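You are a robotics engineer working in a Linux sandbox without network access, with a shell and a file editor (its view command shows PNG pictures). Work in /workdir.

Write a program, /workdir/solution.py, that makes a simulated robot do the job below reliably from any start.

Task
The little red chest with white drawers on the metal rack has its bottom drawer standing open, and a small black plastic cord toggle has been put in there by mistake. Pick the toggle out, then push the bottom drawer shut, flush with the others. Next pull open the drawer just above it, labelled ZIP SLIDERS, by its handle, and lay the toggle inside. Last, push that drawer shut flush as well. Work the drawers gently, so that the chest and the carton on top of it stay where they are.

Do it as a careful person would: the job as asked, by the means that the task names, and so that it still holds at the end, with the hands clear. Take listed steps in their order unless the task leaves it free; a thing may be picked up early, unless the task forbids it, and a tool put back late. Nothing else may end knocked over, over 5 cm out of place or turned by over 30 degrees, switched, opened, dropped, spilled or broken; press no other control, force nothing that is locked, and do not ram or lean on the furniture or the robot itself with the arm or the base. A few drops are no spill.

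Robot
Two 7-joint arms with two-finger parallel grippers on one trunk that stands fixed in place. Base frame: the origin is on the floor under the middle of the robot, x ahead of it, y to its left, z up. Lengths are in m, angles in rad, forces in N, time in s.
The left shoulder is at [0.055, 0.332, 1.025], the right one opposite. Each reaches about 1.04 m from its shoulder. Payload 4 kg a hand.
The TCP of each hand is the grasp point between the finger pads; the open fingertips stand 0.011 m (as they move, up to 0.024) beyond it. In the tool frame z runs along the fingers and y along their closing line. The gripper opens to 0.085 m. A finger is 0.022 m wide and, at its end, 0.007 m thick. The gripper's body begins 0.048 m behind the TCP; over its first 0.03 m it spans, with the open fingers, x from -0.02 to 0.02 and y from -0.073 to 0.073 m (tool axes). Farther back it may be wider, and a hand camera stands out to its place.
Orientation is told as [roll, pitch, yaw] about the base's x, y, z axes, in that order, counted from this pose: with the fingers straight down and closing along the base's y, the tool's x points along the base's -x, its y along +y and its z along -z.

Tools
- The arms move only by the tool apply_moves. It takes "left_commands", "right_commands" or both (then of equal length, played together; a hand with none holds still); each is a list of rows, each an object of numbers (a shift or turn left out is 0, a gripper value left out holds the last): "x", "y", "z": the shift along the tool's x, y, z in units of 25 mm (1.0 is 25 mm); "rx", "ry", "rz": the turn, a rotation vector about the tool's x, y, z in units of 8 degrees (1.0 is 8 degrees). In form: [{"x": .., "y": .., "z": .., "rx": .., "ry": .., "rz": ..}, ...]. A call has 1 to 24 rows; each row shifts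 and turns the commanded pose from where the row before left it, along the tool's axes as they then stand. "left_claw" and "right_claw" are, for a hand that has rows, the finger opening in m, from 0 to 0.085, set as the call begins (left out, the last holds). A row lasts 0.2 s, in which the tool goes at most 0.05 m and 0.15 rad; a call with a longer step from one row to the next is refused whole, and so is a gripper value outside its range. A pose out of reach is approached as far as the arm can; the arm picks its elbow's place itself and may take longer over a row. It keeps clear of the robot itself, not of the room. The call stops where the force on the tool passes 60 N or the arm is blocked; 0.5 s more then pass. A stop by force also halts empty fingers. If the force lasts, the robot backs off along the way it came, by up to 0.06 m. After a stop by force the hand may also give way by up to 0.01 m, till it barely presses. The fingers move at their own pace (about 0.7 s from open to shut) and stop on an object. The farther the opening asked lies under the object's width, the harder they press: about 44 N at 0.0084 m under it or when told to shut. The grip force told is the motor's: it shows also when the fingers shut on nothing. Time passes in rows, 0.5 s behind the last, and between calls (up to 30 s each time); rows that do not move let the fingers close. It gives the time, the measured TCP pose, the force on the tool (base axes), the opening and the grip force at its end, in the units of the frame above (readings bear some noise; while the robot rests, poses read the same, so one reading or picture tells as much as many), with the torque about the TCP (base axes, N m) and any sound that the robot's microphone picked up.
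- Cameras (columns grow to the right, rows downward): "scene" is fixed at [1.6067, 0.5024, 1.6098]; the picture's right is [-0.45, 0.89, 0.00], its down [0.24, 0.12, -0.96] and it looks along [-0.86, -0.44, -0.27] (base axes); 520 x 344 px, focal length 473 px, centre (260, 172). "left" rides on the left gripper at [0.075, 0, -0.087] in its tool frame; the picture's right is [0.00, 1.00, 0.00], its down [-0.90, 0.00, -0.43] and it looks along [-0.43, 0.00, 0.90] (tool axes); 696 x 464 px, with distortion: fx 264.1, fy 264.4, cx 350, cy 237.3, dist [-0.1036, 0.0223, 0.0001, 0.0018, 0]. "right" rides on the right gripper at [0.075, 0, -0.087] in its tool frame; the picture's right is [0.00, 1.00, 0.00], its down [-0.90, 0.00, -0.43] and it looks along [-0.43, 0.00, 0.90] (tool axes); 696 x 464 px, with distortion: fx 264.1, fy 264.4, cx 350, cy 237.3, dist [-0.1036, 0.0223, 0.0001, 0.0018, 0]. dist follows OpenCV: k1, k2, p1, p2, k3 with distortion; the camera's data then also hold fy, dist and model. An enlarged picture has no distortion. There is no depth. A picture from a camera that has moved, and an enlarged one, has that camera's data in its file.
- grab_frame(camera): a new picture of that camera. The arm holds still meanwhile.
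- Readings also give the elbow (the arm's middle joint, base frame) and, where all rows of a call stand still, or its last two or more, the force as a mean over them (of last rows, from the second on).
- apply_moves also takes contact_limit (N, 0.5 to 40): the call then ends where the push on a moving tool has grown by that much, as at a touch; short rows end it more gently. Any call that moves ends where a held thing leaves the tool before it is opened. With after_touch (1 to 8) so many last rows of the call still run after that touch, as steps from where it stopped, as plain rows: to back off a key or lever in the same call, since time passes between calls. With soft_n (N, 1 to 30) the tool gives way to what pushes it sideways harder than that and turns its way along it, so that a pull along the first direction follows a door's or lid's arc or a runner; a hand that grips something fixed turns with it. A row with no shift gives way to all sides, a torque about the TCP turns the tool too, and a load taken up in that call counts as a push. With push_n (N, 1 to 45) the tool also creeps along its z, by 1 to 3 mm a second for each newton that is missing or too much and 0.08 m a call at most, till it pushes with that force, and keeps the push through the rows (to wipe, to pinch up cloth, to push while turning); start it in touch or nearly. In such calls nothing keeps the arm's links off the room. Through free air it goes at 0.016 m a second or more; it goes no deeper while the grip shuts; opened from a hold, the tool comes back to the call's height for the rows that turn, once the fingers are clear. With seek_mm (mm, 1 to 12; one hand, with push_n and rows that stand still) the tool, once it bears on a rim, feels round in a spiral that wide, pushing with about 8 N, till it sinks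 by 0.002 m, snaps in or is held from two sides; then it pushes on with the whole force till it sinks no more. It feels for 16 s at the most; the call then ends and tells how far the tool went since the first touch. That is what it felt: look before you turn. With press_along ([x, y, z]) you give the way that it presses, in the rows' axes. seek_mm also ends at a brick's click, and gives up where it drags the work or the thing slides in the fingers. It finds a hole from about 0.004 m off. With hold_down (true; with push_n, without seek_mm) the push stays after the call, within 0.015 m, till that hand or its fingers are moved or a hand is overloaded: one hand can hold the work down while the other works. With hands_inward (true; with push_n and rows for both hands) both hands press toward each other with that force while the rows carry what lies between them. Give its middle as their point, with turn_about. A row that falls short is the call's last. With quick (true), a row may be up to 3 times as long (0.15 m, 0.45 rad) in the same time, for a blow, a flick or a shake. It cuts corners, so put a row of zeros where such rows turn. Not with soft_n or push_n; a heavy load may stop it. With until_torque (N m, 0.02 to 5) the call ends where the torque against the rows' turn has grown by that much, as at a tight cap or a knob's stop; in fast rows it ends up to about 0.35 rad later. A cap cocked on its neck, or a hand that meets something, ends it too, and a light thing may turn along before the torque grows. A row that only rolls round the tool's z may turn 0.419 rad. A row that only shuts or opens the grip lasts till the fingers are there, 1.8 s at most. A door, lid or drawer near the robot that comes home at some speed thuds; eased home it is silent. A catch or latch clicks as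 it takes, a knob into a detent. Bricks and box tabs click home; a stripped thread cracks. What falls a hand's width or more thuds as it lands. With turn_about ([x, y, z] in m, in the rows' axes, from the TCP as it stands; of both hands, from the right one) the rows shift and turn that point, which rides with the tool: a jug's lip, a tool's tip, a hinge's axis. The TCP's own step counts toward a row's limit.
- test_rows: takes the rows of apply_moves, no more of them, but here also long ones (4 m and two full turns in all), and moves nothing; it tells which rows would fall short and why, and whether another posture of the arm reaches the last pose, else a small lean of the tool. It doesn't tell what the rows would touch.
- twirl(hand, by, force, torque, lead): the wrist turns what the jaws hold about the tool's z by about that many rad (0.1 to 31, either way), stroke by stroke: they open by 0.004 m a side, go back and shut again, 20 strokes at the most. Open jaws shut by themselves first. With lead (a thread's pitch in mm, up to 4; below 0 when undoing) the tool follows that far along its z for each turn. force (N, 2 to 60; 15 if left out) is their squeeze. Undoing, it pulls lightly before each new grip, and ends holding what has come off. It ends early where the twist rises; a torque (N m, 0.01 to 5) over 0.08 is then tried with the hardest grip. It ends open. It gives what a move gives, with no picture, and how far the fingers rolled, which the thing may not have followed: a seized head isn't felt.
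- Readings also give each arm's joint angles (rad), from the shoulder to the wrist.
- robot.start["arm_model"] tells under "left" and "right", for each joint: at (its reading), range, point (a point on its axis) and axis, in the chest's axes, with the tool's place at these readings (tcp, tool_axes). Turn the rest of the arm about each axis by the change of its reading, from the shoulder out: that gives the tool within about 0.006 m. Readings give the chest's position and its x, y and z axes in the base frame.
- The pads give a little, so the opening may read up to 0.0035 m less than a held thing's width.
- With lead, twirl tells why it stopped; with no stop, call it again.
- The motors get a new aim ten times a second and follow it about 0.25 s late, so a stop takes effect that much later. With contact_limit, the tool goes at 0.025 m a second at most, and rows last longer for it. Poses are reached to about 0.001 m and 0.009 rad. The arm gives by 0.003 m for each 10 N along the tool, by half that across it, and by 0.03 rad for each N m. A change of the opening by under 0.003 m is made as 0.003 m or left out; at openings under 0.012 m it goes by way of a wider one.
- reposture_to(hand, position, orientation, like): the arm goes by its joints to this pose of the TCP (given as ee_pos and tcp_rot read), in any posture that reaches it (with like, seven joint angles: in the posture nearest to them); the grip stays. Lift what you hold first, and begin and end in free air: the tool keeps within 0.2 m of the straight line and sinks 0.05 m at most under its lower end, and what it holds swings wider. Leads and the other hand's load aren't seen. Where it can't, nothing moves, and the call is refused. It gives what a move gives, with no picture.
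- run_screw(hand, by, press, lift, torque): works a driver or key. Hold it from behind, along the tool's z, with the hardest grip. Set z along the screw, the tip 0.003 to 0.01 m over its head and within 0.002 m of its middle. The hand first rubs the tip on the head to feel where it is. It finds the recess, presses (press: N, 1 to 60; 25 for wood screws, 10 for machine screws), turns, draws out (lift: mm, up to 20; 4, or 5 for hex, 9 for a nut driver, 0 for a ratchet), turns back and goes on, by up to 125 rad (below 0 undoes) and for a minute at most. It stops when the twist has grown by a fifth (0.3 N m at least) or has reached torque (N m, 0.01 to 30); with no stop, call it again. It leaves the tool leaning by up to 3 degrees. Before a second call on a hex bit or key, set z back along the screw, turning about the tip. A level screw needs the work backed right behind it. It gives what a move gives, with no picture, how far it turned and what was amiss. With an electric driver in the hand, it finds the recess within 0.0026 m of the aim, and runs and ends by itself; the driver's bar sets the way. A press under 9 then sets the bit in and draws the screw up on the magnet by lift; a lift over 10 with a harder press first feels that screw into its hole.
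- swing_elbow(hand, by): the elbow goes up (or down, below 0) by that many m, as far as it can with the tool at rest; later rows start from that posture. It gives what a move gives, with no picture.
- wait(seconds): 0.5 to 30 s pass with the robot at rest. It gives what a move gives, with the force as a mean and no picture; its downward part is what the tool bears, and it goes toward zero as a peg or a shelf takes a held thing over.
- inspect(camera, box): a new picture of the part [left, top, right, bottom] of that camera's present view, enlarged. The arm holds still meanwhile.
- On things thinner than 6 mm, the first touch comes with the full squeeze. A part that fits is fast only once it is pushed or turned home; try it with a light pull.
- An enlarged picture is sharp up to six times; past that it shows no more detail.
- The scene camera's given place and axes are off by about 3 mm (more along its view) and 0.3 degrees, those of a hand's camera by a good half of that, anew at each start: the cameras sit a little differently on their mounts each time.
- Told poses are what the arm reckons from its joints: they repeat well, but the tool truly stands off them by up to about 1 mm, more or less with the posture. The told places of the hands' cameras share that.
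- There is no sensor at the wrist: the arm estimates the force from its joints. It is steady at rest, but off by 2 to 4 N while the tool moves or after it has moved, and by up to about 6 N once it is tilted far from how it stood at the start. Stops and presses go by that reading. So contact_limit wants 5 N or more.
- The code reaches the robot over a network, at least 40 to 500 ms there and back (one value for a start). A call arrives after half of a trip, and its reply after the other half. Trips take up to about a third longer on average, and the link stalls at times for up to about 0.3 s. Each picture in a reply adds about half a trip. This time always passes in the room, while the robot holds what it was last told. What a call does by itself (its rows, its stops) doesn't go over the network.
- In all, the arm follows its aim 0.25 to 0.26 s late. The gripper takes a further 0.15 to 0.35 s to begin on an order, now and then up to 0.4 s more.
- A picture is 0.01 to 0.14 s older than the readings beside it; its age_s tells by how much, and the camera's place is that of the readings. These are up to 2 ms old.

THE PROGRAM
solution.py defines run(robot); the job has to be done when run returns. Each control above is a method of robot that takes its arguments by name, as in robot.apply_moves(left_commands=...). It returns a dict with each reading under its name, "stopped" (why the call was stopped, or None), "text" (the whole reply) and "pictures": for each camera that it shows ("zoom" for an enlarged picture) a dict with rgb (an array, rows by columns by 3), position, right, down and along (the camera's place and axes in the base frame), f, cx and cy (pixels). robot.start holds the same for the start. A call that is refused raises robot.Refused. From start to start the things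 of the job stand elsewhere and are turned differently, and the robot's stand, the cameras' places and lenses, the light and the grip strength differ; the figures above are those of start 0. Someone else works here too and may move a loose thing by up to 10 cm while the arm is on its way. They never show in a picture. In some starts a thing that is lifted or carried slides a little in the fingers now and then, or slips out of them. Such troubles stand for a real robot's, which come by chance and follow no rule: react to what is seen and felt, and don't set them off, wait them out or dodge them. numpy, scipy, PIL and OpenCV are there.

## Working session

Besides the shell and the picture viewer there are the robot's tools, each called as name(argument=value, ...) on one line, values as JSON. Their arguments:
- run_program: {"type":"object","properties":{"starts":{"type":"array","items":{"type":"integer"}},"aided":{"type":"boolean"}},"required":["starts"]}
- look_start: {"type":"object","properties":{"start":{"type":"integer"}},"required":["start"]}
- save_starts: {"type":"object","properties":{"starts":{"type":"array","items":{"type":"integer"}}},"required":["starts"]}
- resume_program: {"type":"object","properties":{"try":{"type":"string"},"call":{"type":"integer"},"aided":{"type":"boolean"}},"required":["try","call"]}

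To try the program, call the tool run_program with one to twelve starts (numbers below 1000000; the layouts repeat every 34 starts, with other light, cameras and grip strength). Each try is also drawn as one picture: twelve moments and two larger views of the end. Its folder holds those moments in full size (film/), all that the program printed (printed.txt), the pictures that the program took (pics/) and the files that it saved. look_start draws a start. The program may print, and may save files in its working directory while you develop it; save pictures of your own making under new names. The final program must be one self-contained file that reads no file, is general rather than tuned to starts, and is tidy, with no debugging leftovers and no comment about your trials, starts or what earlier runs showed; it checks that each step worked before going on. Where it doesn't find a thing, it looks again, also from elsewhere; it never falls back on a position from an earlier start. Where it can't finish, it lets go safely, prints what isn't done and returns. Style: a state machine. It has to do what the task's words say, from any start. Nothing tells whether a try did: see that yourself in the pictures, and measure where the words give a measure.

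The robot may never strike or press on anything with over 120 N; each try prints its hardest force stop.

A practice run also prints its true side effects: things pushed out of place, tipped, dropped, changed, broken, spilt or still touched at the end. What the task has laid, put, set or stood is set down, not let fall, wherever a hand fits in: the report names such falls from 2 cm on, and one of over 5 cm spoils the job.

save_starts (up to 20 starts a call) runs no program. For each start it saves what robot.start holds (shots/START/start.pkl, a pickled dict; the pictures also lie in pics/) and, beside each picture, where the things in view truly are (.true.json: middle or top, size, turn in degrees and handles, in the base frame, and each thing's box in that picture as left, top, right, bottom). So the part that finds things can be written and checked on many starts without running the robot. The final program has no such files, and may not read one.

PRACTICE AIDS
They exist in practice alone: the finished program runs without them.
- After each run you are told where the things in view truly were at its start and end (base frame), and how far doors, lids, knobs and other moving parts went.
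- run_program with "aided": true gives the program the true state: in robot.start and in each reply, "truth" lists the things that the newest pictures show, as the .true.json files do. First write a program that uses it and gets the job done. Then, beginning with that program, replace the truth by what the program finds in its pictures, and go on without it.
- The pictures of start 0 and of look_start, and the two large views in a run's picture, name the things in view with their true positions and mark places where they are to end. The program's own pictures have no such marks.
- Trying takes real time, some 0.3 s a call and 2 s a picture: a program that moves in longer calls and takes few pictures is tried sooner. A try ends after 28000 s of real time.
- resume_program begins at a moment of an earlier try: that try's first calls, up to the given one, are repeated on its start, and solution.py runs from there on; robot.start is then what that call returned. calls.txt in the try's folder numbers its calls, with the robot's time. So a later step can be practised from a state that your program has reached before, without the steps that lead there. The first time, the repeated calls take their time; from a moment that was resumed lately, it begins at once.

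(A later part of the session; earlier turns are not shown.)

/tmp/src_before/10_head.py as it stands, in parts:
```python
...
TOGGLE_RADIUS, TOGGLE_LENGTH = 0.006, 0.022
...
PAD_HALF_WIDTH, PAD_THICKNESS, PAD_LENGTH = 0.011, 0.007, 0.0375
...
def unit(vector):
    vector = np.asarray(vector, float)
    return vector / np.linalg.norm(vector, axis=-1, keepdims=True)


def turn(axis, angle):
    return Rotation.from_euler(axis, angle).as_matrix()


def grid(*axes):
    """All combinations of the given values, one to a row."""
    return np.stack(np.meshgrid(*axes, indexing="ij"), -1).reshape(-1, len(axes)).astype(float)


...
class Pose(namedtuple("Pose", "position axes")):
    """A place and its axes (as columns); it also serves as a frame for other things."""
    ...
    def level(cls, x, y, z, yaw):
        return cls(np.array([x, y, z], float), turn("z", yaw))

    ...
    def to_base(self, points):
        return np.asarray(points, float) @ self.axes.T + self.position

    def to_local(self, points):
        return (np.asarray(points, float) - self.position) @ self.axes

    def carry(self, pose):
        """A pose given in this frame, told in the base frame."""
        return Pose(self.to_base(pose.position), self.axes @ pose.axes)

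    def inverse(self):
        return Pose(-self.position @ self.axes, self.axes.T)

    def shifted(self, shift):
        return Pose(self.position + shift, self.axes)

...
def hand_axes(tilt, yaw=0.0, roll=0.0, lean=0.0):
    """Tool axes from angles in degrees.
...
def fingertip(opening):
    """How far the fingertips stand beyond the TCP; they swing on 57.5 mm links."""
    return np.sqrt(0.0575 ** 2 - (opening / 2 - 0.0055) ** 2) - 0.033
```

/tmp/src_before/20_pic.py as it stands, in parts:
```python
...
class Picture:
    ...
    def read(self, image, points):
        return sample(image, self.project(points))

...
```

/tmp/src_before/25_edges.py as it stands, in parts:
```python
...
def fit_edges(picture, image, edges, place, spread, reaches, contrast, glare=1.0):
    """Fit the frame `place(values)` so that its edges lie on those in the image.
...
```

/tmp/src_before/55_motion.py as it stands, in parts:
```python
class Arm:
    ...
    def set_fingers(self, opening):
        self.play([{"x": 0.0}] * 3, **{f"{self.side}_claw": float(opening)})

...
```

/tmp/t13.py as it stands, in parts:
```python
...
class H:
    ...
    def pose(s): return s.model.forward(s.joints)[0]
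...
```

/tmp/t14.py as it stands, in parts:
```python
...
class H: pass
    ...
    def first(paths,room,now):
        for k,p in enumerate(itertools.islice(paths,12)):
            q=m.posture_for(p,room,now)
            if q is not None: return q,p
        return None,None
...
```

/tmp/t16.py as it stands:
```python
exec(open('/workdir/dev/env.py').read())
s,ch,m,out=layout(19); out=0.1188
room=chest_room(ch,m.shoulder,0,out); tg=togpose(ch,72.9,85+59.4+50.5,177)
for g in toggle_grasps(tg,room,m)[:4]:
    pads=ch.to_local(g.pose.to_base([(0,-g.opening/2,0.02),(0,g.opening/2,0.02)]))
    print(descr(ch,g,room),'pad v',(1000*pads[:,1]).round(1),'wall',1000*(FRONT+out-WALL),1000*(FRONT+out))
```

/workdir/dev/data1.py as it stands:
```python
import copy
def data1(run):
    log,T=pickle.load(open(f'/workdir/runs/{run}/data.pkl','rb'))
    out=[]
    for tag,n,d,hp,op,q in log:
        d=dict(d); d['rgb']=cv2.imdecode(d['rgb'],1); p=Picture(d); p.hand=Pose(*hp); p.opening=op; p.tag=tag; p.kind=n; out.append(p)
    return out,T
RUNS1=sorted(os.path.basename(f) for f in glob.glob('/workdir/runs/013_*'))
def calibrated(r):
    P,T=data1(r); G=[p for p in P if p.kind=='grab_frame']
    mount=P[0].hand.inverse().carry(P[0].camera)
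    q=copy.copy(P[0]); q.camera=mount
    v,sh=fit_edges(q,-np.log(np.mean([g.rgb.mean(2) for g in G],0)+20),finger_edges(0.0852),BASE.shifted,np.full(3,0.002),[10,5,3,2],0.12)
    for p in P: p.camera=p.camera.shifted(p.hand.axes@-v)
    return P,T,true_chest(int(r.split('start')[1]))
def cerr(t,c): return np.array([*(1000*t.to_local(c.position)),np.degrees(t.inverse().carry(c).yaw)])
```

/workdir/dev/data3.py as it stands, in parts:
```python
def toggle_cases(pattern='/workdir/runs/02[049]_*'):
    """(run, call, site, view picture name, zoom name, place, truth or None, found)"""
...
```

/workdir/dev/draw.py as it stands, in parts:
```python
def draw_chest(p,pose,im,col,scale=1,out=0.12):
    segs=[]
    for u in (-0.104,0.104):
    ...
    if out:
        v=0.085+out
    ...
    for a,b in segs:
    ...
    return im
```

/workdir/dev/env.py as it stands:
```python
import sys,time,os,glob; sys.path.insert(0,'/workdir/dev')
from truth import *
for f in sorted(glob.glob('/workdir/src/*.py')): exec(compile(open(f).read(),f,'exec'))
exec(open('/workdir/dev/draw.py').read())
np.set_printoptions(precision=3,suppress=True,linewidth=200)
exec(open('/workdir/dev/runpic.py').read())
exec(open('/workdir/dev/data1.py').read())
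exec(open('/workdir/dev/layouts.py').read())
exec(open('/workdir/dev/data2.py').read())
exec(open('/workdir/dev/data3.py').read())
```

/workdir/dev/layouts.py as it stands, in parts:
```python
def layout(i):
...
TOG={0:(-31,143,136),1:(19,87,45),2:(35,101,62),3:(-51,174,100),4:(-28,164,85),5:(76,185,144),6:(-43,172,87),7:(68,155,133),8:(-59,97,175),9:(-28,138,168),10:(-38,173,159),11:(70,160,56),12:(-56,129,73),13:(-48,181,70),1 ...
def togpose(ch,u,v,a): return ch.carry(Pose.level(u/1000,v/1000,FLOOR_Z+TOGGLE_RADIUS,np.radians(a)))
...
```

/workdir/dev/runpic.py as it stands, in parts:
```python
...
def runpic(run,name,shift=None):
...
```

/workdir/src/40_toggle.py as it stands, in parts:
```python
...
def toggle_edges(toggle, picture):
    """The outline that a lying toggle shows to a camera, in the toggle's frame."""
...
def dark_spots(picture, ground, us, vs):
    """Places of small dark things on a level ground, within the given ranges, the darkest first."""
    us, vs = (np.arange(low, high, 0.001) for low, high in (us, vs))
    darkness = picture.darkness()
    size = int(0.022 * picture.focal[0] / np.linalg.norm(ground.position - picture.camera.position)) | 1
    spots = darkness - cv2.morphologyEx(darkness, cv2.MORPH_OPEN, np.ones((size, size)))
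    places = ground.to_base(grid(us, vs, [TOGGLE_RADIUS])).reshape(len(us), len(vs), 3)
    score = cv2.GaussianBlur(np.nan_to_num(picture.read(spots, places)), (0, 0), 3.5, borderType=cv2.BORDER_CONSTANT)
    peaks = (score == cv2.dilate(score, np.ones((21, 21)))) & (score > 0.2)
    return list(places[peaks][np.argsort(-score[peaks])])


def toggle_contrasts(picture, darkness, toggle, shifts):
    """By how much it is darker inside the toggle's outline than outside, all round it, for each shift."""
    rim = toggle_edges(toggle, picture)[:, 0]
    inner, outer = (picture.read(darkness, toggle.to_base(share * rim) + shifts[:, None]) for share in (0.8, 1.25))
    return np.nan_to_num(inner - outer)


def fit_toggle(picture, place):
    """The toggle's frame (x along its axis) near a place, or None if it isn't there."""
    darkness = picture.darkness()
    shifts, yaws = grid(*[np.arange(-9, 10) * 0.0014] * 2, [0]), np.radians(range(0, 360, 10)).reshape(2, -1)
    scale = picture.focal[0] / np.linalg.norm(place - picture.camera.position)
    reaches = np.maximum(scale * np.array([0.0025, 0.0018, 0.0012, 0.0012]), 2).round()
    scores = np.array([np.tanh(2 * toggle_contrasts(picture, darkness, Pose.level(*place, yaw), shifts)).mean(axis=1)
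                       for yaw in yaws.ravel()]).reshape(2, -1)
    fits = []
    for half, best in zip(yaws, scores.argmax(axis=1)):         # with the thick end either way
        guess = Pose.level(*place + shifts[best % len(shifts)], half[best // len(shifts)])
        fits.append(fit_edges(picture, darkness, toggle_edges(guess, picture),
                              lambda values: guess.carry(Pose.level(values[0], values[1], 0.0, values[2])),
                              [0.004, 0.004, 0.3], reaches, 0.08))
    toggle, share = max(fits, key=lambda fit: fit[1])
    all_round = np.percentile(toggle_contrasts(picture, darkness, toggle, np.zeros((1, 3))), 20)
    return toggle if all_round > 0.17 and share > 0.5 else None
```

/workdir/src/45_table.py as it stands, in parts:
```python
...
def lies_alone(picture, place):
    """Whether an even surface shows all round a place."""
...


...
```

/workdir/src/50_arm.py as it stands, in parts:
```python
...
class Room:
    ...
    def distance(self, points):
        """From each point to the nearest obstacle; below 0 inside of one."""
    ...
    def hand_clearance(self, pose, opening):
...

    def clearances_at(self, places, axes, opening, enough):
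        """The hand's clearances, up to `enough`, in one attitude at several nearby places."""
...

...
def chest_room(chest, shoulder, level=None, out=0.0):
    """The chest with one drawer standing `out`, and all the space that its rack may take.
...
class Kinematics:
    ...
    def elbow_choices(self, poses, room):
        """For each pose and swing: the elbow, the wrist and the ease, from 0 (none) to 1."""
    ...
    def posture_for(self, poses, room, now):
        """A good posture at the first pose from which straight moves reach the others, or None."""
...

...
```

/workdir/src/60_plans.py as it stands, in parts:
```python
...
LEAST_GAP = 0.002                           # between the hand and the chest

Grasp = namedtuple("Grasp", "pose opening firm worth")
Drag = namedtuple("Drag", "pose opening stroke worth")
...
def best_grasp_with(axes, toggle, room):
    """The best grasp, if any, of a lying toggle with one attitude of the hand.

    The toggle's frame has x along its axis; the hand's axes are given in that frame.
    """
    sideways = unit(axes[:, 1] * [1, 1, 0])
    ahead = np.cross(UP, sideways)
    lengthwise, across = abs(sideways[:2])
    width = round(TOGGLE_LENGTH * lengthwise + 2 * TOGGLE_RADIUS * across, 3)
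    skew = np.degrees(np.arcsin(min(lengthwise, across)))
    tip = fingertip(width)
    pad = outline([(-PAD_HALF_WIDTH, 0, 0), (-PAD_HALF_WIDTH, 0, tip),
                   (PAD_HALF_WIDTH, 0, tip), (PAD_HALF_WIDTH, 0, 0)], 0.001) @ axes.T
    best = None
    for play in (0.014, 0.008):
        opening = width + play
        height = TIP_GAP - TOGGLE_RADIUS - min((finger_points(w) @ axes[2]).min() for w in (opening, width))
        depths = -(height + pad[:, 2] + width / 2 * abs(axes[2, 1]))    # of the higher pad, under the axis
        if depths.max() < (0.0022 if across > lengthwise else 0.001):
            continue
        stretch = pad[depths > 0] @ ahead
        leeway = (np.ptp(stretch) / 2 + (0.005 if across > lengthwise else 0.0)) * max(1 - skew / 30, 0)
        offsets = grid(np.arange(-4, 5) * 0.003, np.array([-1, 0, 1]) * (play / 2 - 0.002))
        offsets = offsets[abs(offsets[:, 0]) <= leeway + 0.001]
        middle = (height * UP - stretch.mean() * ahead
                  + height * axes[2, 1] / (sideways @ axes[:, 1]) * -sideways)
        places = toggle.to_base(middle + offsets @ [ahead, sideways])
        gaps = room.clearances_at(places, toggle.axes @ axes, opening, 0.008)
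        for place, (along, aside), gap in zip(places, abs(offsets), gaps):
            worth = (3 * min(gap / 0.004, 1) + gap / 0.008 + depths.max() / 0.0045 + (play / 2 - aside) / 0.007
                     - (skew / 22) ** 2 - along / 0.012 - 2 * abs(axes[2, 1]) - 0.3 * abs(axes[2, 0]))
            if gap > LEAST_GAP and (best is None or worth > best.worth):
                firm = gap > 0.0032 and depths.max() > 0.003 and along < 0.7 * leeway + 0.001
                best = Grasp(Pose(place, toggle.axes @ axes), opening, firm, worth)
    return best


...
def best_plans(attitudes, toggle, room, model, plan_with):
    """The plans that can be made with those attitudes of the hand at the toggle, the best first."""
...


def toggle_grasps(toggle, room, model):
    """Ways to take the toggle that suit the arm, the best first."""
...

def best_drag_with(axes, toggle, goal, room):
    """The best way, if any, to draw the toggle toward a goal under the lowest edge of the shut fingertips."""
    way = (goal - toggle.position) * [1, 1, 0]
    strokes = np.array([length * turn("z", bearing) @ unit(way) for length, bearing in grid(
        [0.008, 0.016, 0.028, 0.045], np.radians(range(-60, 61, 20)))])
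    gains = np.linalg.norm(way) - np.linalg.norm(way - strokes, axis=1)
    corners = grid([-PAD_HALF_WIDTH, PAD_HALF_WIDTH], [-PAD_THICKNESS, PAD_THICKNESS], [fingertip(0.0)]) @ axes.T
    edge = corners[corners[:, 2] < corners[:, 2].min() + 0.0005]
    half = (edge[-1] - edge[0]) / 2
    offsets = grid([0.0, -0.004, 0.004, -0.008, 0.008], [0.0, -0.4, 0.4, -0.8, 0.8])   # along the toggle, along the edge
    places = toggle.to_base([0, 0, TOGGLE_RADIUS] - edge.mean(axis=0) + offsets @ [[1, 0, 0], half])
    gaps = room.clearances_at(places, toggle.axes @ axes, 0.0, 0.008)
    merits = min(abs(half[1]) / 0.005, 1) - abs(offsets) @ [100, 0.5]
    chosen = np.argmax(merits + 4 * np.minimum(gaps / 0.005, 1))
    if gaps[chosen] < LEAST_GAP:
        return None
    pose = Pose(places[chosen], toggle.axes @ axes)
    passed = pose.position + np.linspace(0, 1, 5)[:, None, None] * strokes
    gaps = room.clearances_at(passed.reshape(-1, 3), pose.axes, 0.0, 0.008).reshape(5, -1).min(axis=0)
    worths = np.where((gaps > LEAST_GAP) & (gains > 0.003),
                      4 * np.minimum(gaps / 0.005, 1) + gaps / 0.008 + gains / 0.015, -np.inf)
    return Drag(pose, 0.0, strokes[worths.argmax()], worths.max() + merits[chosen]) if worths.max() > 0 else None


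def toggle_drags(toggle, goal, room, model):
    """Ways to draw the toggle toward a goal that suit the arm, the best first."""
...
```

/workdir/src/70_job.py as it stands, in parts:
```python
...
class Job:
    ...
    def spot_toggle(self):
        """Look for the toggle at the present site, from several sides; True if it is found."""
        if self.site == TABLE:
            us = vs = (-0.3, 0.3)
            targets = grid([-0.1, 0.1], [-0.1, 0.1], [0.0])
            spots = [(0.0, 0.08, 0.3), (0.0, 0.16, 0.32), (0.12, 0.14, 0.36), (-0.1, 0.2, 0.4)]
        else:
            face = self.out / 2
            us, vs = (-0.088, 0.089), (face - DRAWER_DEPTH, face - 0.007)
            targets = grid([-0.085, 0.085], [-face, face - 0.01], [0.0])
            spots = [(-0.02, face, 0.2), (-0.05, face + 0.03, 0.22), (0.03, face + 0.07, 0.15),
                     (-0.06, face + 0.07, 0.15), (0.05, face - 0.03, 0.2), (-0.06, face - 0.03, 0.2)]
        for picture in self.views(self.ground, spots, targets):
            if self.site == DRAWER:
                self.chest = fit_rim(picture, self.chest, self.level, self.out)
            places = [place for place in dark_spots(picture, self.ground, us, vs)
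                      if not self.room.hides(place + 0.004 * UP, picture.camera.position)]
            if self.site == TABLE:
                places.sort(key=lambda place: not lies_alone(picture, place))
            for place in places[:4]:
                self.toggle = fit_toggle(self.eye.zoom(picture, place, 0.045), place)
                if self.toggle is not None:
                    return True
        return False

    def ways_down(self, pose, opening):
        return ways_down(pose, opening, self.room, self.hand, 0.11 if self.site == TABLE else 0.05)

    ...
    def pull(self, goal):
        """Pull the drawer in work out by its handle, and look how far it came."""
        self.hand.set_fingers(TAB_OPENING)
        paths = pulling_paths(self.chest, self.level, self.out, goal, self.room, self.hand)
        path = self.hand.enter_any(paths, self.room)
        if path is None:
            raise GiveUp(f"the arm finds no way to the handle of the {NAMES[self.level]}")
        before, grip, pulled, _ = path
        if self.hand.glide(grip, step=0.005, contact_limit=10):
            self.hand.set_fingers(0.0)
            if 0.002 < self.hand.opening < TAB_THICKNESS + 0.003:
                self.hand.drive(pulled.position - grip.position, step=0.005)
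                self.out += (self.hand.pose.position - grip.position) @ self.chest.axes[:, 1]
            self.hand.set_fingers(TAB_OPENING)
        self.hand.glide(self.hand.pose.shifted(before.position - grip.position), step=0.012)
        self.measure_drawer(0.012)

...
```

```bash
cd /workdir; python - <<'E'
def sub(f,a,b,n=1):
    s=open(f).read(); assert s.count(a)==n,(f,a,s.count(a)); open(f,'w').write(s.replace(a,b))
J='src/70_job.py'; P='src/60_plans.py'; T='src/40_toggle.py'
s=open(T).read()
a=s.index('def toggle_contrasts(')
s=s[:a]+'''def fit_toggle(picture, place):
    """The toggle's frame (x along its axis) near a place, or None if it isn't there."""
    darkness = picture.darkness()
    shifts = grid(*[np.arange(-9, 10) * 0.0014] * 2, [0])
    scale = picture.focal[0] / np.linalg.norm(place - picture.camera.position)
    reaches = np.maximum(scale * np.array([0.0025, 0.0018, 0.0012, 0.0012]), 2).round()

    def likeness(frame):
        """For each shift, how far it is darker inside the outline than outside, all round it."""
        rim = toggle_edges(frame, picture)[:, 0]
        inner, outer = (picture.read(darkness, frame.to_base(share * rim) + shifts[:, None]) for share in (0.8, 1.25))
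        return np.tanh(2 * np.nan_to_num(inner - outer)).mean(axis=1)

    def fit(yaws):
        frames = [Pose.level(*place, yaw) for yaw in yaws]
        scores = np.array([likeness(frame) for frame in frames])
        guess = frames[scores.max(axis=1).argmax()].shifted(shifts[scores.max(axis=0).argmax()])
        toggle, share = fit_edges(picture, darkness, toggle_edges(guess, picture),
                                  lambda values: guess.carry(Pose.level(*values[:2], 0.0, values[2])),
                                  [0.004, 0.004, 0.3], reaches, 0.08)
        return scores.max() + share, toggle

    either_way_round = np.radians(range(0, 360, 10)).reshape(2, -1)
    merit, toggle = max(map(fit, either_way_round), key=lambda entry: entry[0])
    return toggle if merit > 1.4 else None
'''
s=s.replace('(score > 0.2)','(score > 0.25)')
open(T,'w').write(s)
sub(J,'''                places.sort(key=lambda place: not lies_alone(picture, place))
''','''                places.sort(key=lambda place: np.linalg.norm(place - self.table.position)
                            - 0.15 * lies_alone(picture, place))
''')
sub(P,'Grasp = namedtuple("Grasp", "pose opening firm worth")','Grasp = namedtuple("Grasp", "pose opening widest_hold firm worth")')
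sub(P,'''        gaps = room.clearances_at(places, toggle.axes @ axes, opening, 0.008)
        for place''','''        between = grid([-PAD_HALF_WIDTH, PAD_HALF_WIDTH], np.arange(-0.5, 0.51, 0.05) * opening, [tip]) @ axes.T
        gaps = np.minimum(room.clearances_at(places, toggle.axes @ axes, opening, 0.008),
                          room.distance(places[:, None] + between @ toggle.axes.T).min(axis=1))
        for place''')
sub(P,'''    """The best grasp, if any, of a lying toggle with one attitude of the hand.

    The toggle's frame has x along its axis; the hand's axes are given in that frame.
''','''    """The best grasp, if any, of a lying toggle with one attitude of the hand, with no wall between the pads.

    The toggle's frame has x along its axis; the hand's axes are given in that frame.
''')
sub(P,'''best = Grasp(Pose(place, toggle.axes @ axes), opening, firm, worth)''','''best = Grasp(Pose(place, toggle.axes @ axes), opening, widest_hold, firm, worth)''')
sub(P,'''    skew = np.degrees(np.arcsin(min(lengthwise, across)))
''','''    widest_hold = 2 * TOGGLE_RADIUS + 0.002 if across > lengthwise else TOGGLE_LENGTH + 0.0035
    skew = np.degrees(np.arcsin(min(lengthwise, across)))
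''')
sub(J,'''            self.hand.set_fingers(0.0)
            self.held = self.hand.pose.inverse().carry(self.toggle)
''','''            self.hand.set_fingers(0.0)
            if self.hand.opening < self.plan.widest_hold:
                self.held = self.hand.pose.inverse().carry(self.toggle)
            else:                                       # more than the toggle is between the pads
                self.hand.set_fingers(self.plan.opening)
''')
E
python /tmp/t16.py; cat > /tmp/t17.py <<'E'
exec(open('/workdir/dev/env.py').read())
C=toggle_cases(*sys.argv[1:])
exec(open('/workdir/src/40_toggle.py').read().replace('return toggle if merit > 1.4 else None','return toggle,merit'))
R=[(c['miss']<0.02,c['site'],c['run'],c['zoom'],fit_toggle(runpic(c['run'],c['zoom']),c['place'])[1]) for c in C]
print('TRUE',[(*r[2:4],round(r[4],2)) for r in sorted((r for r in R if r[0]),key=lambda r:r[4])[:8]])
print('FALSE',[(*r[2:4],round(r[4],2)) for r in sorted((r for r in R if not r[0]),key=lambda r:-r[4])[:5]])
E
cat > /tmp/t20.py <<'E'
# plan chains for each layout's own toggle
exec(open('/workdir/dev/env.py').read())
class H: pass
for i in range(34):
    s,ch,m,out=layout(i); out-=0.0013; h=H(); h.model=m; h.joints=np.array([-2.4,-0.6,-2.1,0.9,0,1.7,-1.0])
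    room=chest_room(ch,m.shoulder,0,out); tg=togpose(ch,*TOG[i]); line='%2d %s'%(i,TOG[i])
    def ok(L):
        for k,g in enumerate(L[:25]):
            for path in ways_down(g.pose,g.opening,room,h,0.05)[:3]:
                if m.posture_for(path,room,h.joints) is not None: return k,g
        return len(L),None
    for k in range(5):
        n,g=ok([g for g in toggle_grasps(tg,room,m) if g.firm])
        if g: line+=' | %d pinch %.1f'%(n,1000*room.hand_clearance(g.pose,g.opening)); break
        n,d=ok(toggle_drags(tg,ch.to_base((0,0.145,0.019)),room,m))
        if not d: line+=' | NO DRAG %d'%n; break
        line+=' | %d drag gap %.1f %s'%(n,1000*room.hand_clearance(d.pose,0),(1000*d.stroke@ch.axes).round()[:2])
        tg=tg.shifted(d.stroke)
    print(line,flush=True)
E
(python /tmp/t17.py > /tmp/o0 2>&1 &  python /tmp/t20.py > /tmp/o1 2>&1; wait); cat /tmp/o0 /tmp/o1
```

```text
TRUE [('029_start15', '041_zoom', np.float64(0.99)), ('029_start15', '046_zoom', np.float64(1.2)), ('029_start15', '027_zoom', np.float64(1.31)), ('024_start28', '055_zoom', np.float64(1.65)), ('029_start19', '030_zoom', np.float64(1.69)), ('029_start15', '032_zoom', np.float64(1.7)), ('024_start36', '049_zoom', np.float64(1.73)), ('020_start31', '092_zoom', np.float64(1.74))]
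FALSE [('024_start43', '211_zoom', np.float64(1.28)), ('024_start43', '213_zoom', np.float64(1.28)), ('024_start40', '105_zoom', np.float64(1.27)), ('024_start40', '096_zoom', np.float64(1.21)), ('029_start19', '064_zoom', np.float64(1.2))]
 0 (-31, 143, 136) | 0 pinch 11.8
 1 (19, 87, 45) | 0 drag gap 3.7 [-14.  43.] | 0 pinch 7.0
 2 (35, 101, 62) | 0 pinch 4.0
 3 (-51, 174, 100) | 0 pinch 4.0
 4 (-28, 164, 85) | 0 pinch 13.1
 5 (76, 185, 144) | 0 drag gap 5.4 [-40. -21.] | 0 pinch 4.0
 6 (-43, 172, 87) | 0 pinch 6.8
 7 (68, 155, 133) | 0 drag gap 8.2 [-45.  -7.] | 0 pinch 7.7
 8 (-59, 97, 175) | 0 drag gap 5.9 [35. 28.] | 0 pinch 10.2
 9 (-28, 138, 168) | 0 pinch 8.1
10 (-38, 173, 159) | 0 pinch 6.3
11 (70, 160, 56) | 0 drag gap 6.8 [-44.  -9.] | 0 pinch 4.4
12 (-56, 129, 73) | 0 pinch 5.3
13 (-48, 181, 70) | 0 pinch 4.3
14 (-16, 130, 107) | 0 pinch 16.7
15 (76, 138, 152) | 0 drag gap 6.0 [-45.   4.] | 0 pinch 7.1
16 (-29, 187, 1) | 0 drag gap 5.9 [ 37. -26.] | 0 pinch 15.3
17 (-50, 152, 68) | 0 pinch 10.0
18 (-68, 147, 124) | 0 drag gap 8.2 [45. -1.] | 0 pinch 12.8
19 (74, 195, 179) | NO DRAG 8
20 (36, 136, 38) | 0 pinch 7.1
21 (-7, 92, 24) | 0 drag gap 3.5 [ 6. 45.] | 0 pinch 15.3
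22 (70, 166, 10) | 0 pinch 4.3
23 (-68, 125, 173) | 2 drag gap 6.3 [43. 13.] | 0 pinch 8.2
24 (33, 139, 37) | 0 pinch 6.9
25 (-67, 187, 28) | 0 drag gap 7.3 [ 38. -24.] | 0 pinch 9.4
26 (-51, 190, 127) | 0 drag gap 5.4 [ 34. -30.] | 0 pinch 5.2
27 (-71, 153, 37) | 2 pinch 4.3
28 (0, 88, 27) | 0 drag gap 3.4 [ 0. 45.] | 0 pinch 14.9
29 (82, 157, 87) | 0 drag gap 5.2 [-45.  -7.] | 0 pinch 11.4
30 (47, 98, 123) | 0 pinch 5.0
31 (-72, 91, 106) | 0 drag gap 5.0 [36. 27.] | 0 pinch 6.2
32 (-38, 96, 38) | 0 drag gap 8.5 [28. 36.] | 0 pinch 12.0
33 (-35, 148, 44) | 0 pinch 7.9
```

```bash
cd /workdir; cat > /tmp/t21.py <<'E'
exec(open('/workdir/dev/env.py').read())
class H: pass
i=19
s,ch,m,out=layout(i); out-=0.0013; h=H(); h.model=m; h.joints=np.array([-2.4,-0.6,-2.1,0.9,0,1.7,-1.0])
print('shoulder',ch.to_local(m.shoulder))
room=chest_room(ch,m.shoulder,0,out)
for T in (TOG[i],(72.9,194.9,177)):
  tg=togpose(ch,*T)
  for d in toggle_drags(tg,ch.to_base((0,0.145,0.019)),room,m):
    z=ch.axes.T@d.pose.axes[:,2]; W=ways_down(d.pose,0.0,room,h,0.05)
    print('t%.0f az%.0f xz%.1f yz%.1f gap %.1f'%(np.degrees(np.arccos(-z[2])),np.degrees(np.arctan2(z[0],-z[1])),*d.pose.axes[2,:2],1000*room.hand_clearance(d.pose,0)),(1000*d.stroke@ch.axes).round()[:2],'ways',len(W),[m.posture_for(p,room,h.joints) is not None for p in W[:3]],'ease',m.elbow_choices([d.pose],room)[2].max().round(2))
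  print('all attitudes, ignoring the arm')
  for a in grid([10,20,30,38],range(0,360,10),[0,90]):
    d=best_drag_with(hand_axes(*a),tg,ch.to_base((0,0.145,0.019)),room)
    if d:
        z=ch.axes.T@d.pose.axes[:,2]
        print('  t%.0f az%.0f roll%.0f gap %.1f ease %.2f'%(a[0],np.degrees(np.arctan2(z[0],-z[1])),a[2],1000*room.hand_clearance(d.pose,0),m.elbow_choices([d.pose],room)[2].max()),end=';')
  break
E
python /tmp/t21.py
```

```text
shoulder [-0.24   0.288 -0.055]
t10 az-91 xz0.0 yz-0.2 gap 3.3 [-37. -25.] ways 0 [] ease 0.0
t20 az-91 xz0.0 yz-0.3 gap 3.2 [-37. -25.] ways 0 [] ease 0.24
t10 az-81 xz0.0 yz-0.2 gap 2.8 [-37. -25.] ways 0 [] ease 0.0
t20 az89 xz-0.0 yz0.3 gap 3.3 [-44. -11.] ways 0 [] ease 0.25
t10 az89 xz-0.0 yz0.2 gap 3.3 [-44. -11.] ways 0 [] ease 0.0
t10 az79 xz-0.0 yz0.2 gap 2.6 [-44. -11.] ways 0 [] ease 0.01
t10 az-71 xz0.0 yz-0.2 gap 2.1 [-37. -25.] ways 0 [] ease 0.05
t10 az-71 xz-0.0 yz0.2 gap 2.1 [-8. -2.] ways 0 [] ease 0.05
all attitudes, ignoring the arm
  t10 az-91 roll90 gap 3.3 ease 0.00;  t10 az-81 roll90 gap 2.8 ease 0.00;  t10 az-71 roll90 gap 2.1 ease 0.05;  t20 az-91 roll90 gap 3.2 ease 0.24;
```

```bash
cd /workdir; python - <<'E'
def sub(f,a,b,n=1):
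    s=open(f).read(); assert s.count(a)==n,(f,a,s.count(a)); open(f,'w').write(s.replace(a,b))
J='src/70_job.py'; P='src/60_plans.py'
s=open(P).read()
a=s.index('def best_drag_with('); b=s.index('def ways_down(')
s=s[:a]+'''def best_drag_with(axes, opening, toggle, goal, room):
    """The best way, if any, to draw the toggle toward a goal under a fingertip's lowest edge.

    Shut fingers press together; of open ones only one does, and the other may be outside the drawer.
    """
    way = (goal - toggle.position) * [1, 1, 0]
    strokes = np.array([length * turn("z", bearing) @ unit(way) for length, bearing in grid(
        [0.008, 0.016, 0.028, 0.045], np.radians(range(-60, 61, 20)))])
    gains = np.linalg.norm(way) - np.linalg.norm(way - strokes, axis=1)
    sides = axes[:, 1] @ (toggle.axes.T @ way)
    faces = np.sign(sides) * (opening / 2 + np.array([0, PAD_THICKNESS])) if opening else [-PAD_THICKNESS, PAD_THICKNESS]
    corners = grid([-PAD_HALF_WIDTH, PAD_HALF_WIDTH], faces, [fingertip(opening)]) @ axes.T
    edge = corners[corners[:, 2] < corners[:, 2].min() + 0.0005]
    half = (edge[-1] - edge[0]) / 2
    offsets = grid([0.0, -0.004, 0.004, -0.008, 0.008], [0.0, -0.4, 0.4, -0.8, 0.8])   # along the toggle, along the edge
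    places = toggle.to_base([0, 0, TOGGLE_RADIUS] - edge.mean(axis=0) + offsets @ [[1, 0, 0], half])
    gaps = room.clearances_at(places, toggle.axes @ axes, opening, 0.008)
    merits = min(abs(half[1]) / 0.005, 1) - abs(offsets) @ [100, 0.5]
    chosen = np.argmax(merits + 4 * np.minimum(gaps / 0.005, 1))
    if gaps[chosen] < LEAST_GAP:
        return None
    pose = Pose(places[chosen], toggle.axes @ axes)
    passed = pose.position + np.linspace(0, 1, 6)[:, None, None] * strokes
    gaps = room.clearances_at(passed.reshape(-1, 3), pose.axes, opening, 0.008).reshape(6, -1).min(axis=0)
    worths = np.where((gaps > LEAST_GAP) & (gains > 0.003),
                      4 * np.minimum(gaps / 0.005, 1) + gaps / 0.008 + gains / 0.015, -np.inf)
    return Drag(pose, opening, strokes[worths.argmax()], worths.max() + merits[chosen]) if worths.max() > 0 else None


def toggle_drags(toggle, opening, goal, room, model):
    """Ways to draw the toggle toward a goal that suit the arm, the best first."""
    attitudes = [hand_axes(*angles) for angles in grid(
        [0, 10, 20, 30, 38, 44, 48, 52, 56, 60], range(0, 360, 10), range(0, 360, 180 if opening else 90))]
    return best_plans(attitudes, toggle, room, model, lambda axes: best_drag_with(axes, opening, toggle, goal, room))


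'''+s[b:]
open(P,'w').write(s)
E
cat > /tmp/t22.py <<'E'
exec(open('/workdir/dev/env.py').read())
class H: pass
rng=np.random.default_rng(1); cases=[(19,TOG[19]),(19,(72.9,194.9,177))]
for k in range(int(sys.argv[2])):
    i=[19,8,4,28,17,14,5,33][k%8]; a=rng.uniform(0,180); c,sn=abs(np.cos(np.radians(a))),abs(np.sin(np.radians(a)))
    if k%3==0: a=rng.choice([0,90])+rng.uniform(-8,8); c,sn=abs(np.cos(np.radians(a))),abs(np.sin(np.radians(a)))
    eu,ev=11*c+6*sn,11*sn+6*c; U,V=91-eu,200.7-ev
    mode=rng.integers(3); u=rng.uniform(-U,U) if mode==0 else rng.choice([-1,1])*(U-rng.uniform(0,4)); v=rng.uniform(88,V) if mode==1 else V-rng.uniform(0,4)
    cases.append((i,(round(u),round(v),round(a))))
for i,T in cases[int(sys.argv[1])::2]:
    s,ch,m,out=layout(i); out-=0.0013; h=H(); h.model=m; h.joints=np.array([-2.4,-0.6,-2.1,0.9,0,1.7,-1.0])
    room=chest_room(ch,m.shoulder,0,out); tg=togpose(ch,*T); line='%2d %s'%(i,T); t0=time.time()
    def ok(L):
        for k,g in enumerate(L[:30]):
            for path in ways_down(g.pose,g.opening,room,h,0.05)[:3]:
                if m.posture_for(path,room,h.joints) is not None: return k,g
        return len(L),None
    for k in range(5):
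        n,g=ok([g for g in toggle_grasps(tg,room,m) if g.firm])
        if g: line+=' | %d pinch %.1f'%(n,1000*room.hand_clearance(g.pose,g.opening)); break
        D=[]
        for op in (0.0,0.06):
            n,d=ok(toggle_drags(tg,op,ch.to_base((0,0.145,0.019)),room,m))
            line+=(' | ' if not op else ' / ')+('NO%d'%n if not d else 'w%.1f g%.1f t%.0f %s'%(d.worth,1000*room.hand_clearance(d.pose,op),np.degrees(np.arccos(-d.pose.axes[2,2])),(1000*d.stroke@ch.axes).round()[:2]))
            if d: D.append(d)
        if not D: line+=' STUCK'; break
        tg=tg.shifted(D[0].stroke)
    print(line,'%.0fs'%(time.time()-t0),flush=True)
E
(timeout 560 python /tmp/t22.py 0 48 > /tmp/o0 2>&1 &  timeout 560 python /tmp/t22.py 1 48 > /tmp/o1 2>&1; wait); cat /tmp/o0 /tmp/o1 | cut -c1-190
```

```text
19 (74, 195, 179) | NO8 / w7.1 g4.3 t10 [-44. -11.] | w9.0 g5.9 t20 [-28. -36.] / w8.0 g9.7 t20 [-17. -22.] | 0 pinch 15.3 34s
19 (83, 187, 84) | w8.4 g5.3 t10 [-40. -20.] / w8.5 g5.8 t10 [-40. -20.] | 0 pinch 7.0 13s
 4 (78, 167, 136) | w9.2 g7.1 t10 [-43. -12.] / w9.0 g6.3 t0 [-43. -12.] | 0 pinch 9.0 27s
17 (-35, 187, 47) | w9.1 g6.0 t20 [ 29. -35.] / w8.3 g5.9 t20 [ 39. -23.] | 0 pinch 6.5 21s
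 5 (3, 189, 85) | w8.7 g4.8 t20 [ -3. -45.] / w7.2 g6.5 t10 [ -2. -28.] | 0 pinch 14.8 22s
19 (78, 193, 7) | w6.2 g3.1 t10 [-38. -24.] / w8.3 g5.1 t10 [-38. -24.] | 0 pinch 7.5 14s
 4 (82, 103, 92) | w8.1 g4.6 t30 [-40.  21.] / w8.9 g5.5 t48 [-40.  21.] | 0 pinch 7.6 11s
17 (-81, 175, 85) | w8.9 g5.0 t20 [ 42. -16.] / w4.7 g2.0 t38 [ 26. -10.] | 0 pinch 12.1 8s
 5 (-77, 116, 116) | w9.3 g6.6 t30 [42. 16.] / w6.0 g5.2 t48 [ 7. 44.] | 0 pinch 8.7 13s
19 (83, 148, 87) | w8.6 g4.6 t20 [-45.  -2.] / w8.8 g5.1 t30 [-45.  -2.] | 0 pinch 9.8 12s
 4 (79, 176, -4) | w9.0 g5.0 t0 [-42. -16.] / w9.2 g7.7 t0 [-42. -16.] | 0 pinch 8.2 40s
17 (-79, 187, 57) | w8.4 g5.7 t10 [ 40. -21.] / w7.7 g5.1 t10 [ 30. -33.] | 0 pinch 6.5 11s
 5 (25, 187, 68) | w9.1 g6.2 t20 [-23. -39.] / w7.5 g5.8 t20 [-22. -18.] | 0 pinch 14.8 28s
19 (83, 188, 85) | w8.3 g5.0 t10 [-40. -21.] / w8.5 g5.4 t10 [-40. -21.] | 0 pinch 7.1 12s
 4 (-12, 188, 23) | w8.2 g5.1 t10 [  8. -27.] / w8.1 g7.6 t10 [  8. -27.] | 0 pinch 10.4 37s
17 (-83, 109, 81) | w8.1 g4.6 t30 [41. 18.] / w2.8 g2.1 t56 [ 3. 28.] | 0 pinch 10.6 7s
 5 (41, 191, 4) | w7.3 g4.6 t10 [-40. -21.] / w8.5 g5.1 t10 [-30. -34.] | 0 pinch 8.1 19s
19 (84, 187, 88) | w8.1 g4.8 t10 [-40. -20.] / w8.6 g6.1 t10 [-40. -20.] | 0 pinch 7.2 11s
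 4 (-78, 177, 174) | w9.3 g7.3 t10 [ 42. -17.] / w9.0 g8.7 t0 [ 42. -17.] | 0 pinch 11.4 32s
17 (77, 192, -2) | w6.8 g3.7 t10 [-38. -23.] / w8.3 g6.0 t10 [-38. -23.] | 0 pinch 7.8 12s
 5 (77, 186, 36) | w8.9 g6.0 t10 [-40. -21.] / w8.7 g8.7 t10 [-30. -33.] | 0 pinch 5.3 20s
19 (84, 164, 89) | w8.5 g4.5 t20 [-44. -10.] / w8.8 g6.1 t20 [-44. -10.] | 0 pinch 8.6 10s
 4 (-76, 152, 8) | 3 pinch 4.6 1s
17 (-20, 192, 5) | w6.4 g2.4 t20 [ 18. -41.] / w7.3 g5.5 t10 [ 31. -33.] | 0 pinch 15.3 12s
 5 (-79, 148, 109) | w9.0 g5.2 t20 [45. -2.] / w6.0 g5.7 t52 [15.  5.] | 0 pinch 9.9 13s
19 (72.9, 194.9, 177) | NO8 / w6.7 g3.8 t10 [-44. -11.] | w9.1 g5.3 t20 [-27. -36.] / w8.0 g9.8 t20 [-17. -22.] | 0 pinch 15.3 36s
 8 (-76, 190, 149) | w8.9 g5.3 t10 [ 39. -23.] / w9.0 g7.1 t10 [ 39. -23.] | 1 pinch 3.3 23s
28 (-83, 189, 89) | w8.0 g5.4 t10 [ 40. -21.] / w5.8 g2.9 t10 [45. -6.] | 0 pinch 8.1 7s
14 (77, 192, 177) | w8.6 g5.8 t0 [-44.  -9.] / w9.0 g6.5 t0 [-38. -23.] | 0 pinch 7.8 15s
33 (-79, 185, 112) | w9.0 g5.3 t10 [ 40. -20.] / w9.3 g8.3 t10 [ 40. -20.] | 0 pinch 7.4 19s
 8 (-40, 186, 96) | w9.2 g6.7 t10 [ 31. -32.] / w7.6 g8.8 t20 [ 25. -12.] | 0 pinch 8.4 13s
28 (-75, 107, 148) | w8.7 g6.1 t30 [40. 20.] / w5.9 g5.1 t48 [ 2. 45.] | 0 pinch 10.0 9s
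14 (-35, 191, 158) | w8.9 g5.9 t20 [ 27. -36.] / w8.9 g5.7 t0 [ 27. -36.] | 0 pinch 10.2 25s
33 (81, 189, 92) | w8.3 g4.8 t10 [-40. -21.] / w9.1 g5.7 t10 [-40. -21.] | 0 pinch 9.6 17s
 8 (76, 176, 4) | w9.1 g7.0 t56 [-42. -17.] / w8.4 g7.1 t48 [-42. -17.] | w8.6 g10.6 t30 [-42. -17.] / w7.7 g10.6 t20 [-28.  -1.] | 0 pinch 12.0 25s
28 (78, 191, 11) | w7.2 g4.0 t20 [-39. -23.] / w6.5 g4.2 t20 [-44.  -8.] | 0 pinch 7.9 10s
14 (-84, 152, 86) | w7.9 g3.9 t20 [45. -4.] / w8.5 g4.9 t20 [45. -4.] | 0 pinch 12.2 12s
33 (-75, 189, 156) | w9.0 g6.3 t10 [ 39. -23.] / w8.8 g6.9 t0 [ 39. -23.] | 0 pinch 7.9 33s
 8 (-76, 190, 13) | w8.6 g6.9 t10 [ 39. -23.] / w8.9 g6.1 t10 [ 39. -23.] | 1 pinch 5.3 20s
28 (77, 127, 1) | w9.0 g5.9 t30 [-44.  10.] / w8.0 g7.8 t48 [-38.  25.] | 0 pinch 10.3 21s
14 (-30, 186, 51) | w9.1 g6.5 t20 [ 27. -36.] / w8.5 g6.3 t0 [ 37. -25.] | 0 pinch 7.7 44s
33 (77, 192, 165) | w7.2 g3.7 t10 [-38. -23.] / w8.8 g5.3 t0 [-38. -23.] | 0 pinch 7.0 19s
 8 (78, 193, -3) | NO4 / w7.6 g4.9 t44 [-38. -24.] | w9.6 g7.6 t30 [-38. -24.] / w8.2 g15.0 t44 [-24. -15.] | 2 pinch 7.3 17s
28 (78, 189, 22) | w7.3 g4.9 t20 [-39. -22.] / w6.5 g4.1 t44 [-39. -22.] | 0 pinch 8.5 10s
14 (83, 186, 94) | w8.4 g5.1 t10 [-40. -20.] / w8.9 g5.7 t0 [-40. -20.] | 0 pinch 9.3 13s
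33 (-83, 90, 88) | w6.7 g4.3 t38 [23. 15.] / NO0 | 0 pinch 4.0 9s
 8 (80, 189, 80) | w7.6 g5.4 t60 [-39. -22.] / NO0 | w9.3 g6.5 t30 [-39. -22.] / w7.5 g15.0 t44 [-25. -13.] | 0 pinch 6.7 19s
28 (77, 186, 145) | w7.7 g4.3 t20 [-40. -21.] / w7.0 g4.6 t20 [-25. -13.] | w9.3 g17.3 t20 [-40. -21.] / w7.6 g17.1 t20 [-28.  -4.] | 0 pinch 10.2 24s
14 (-18, 191, -4) | w8.1 g4.1 t20 [ 16. -42.] / w8.2 g5.2 t10 [ 30. -34.] | 0 pinch 8.0 17s
33 (-78, 188, 52) | w8.9 g5.1 t10 [ 39. -22.] / w9.1 g7.5 t10 [ 39. -22.] | 0 pinch 6.1 14s
```

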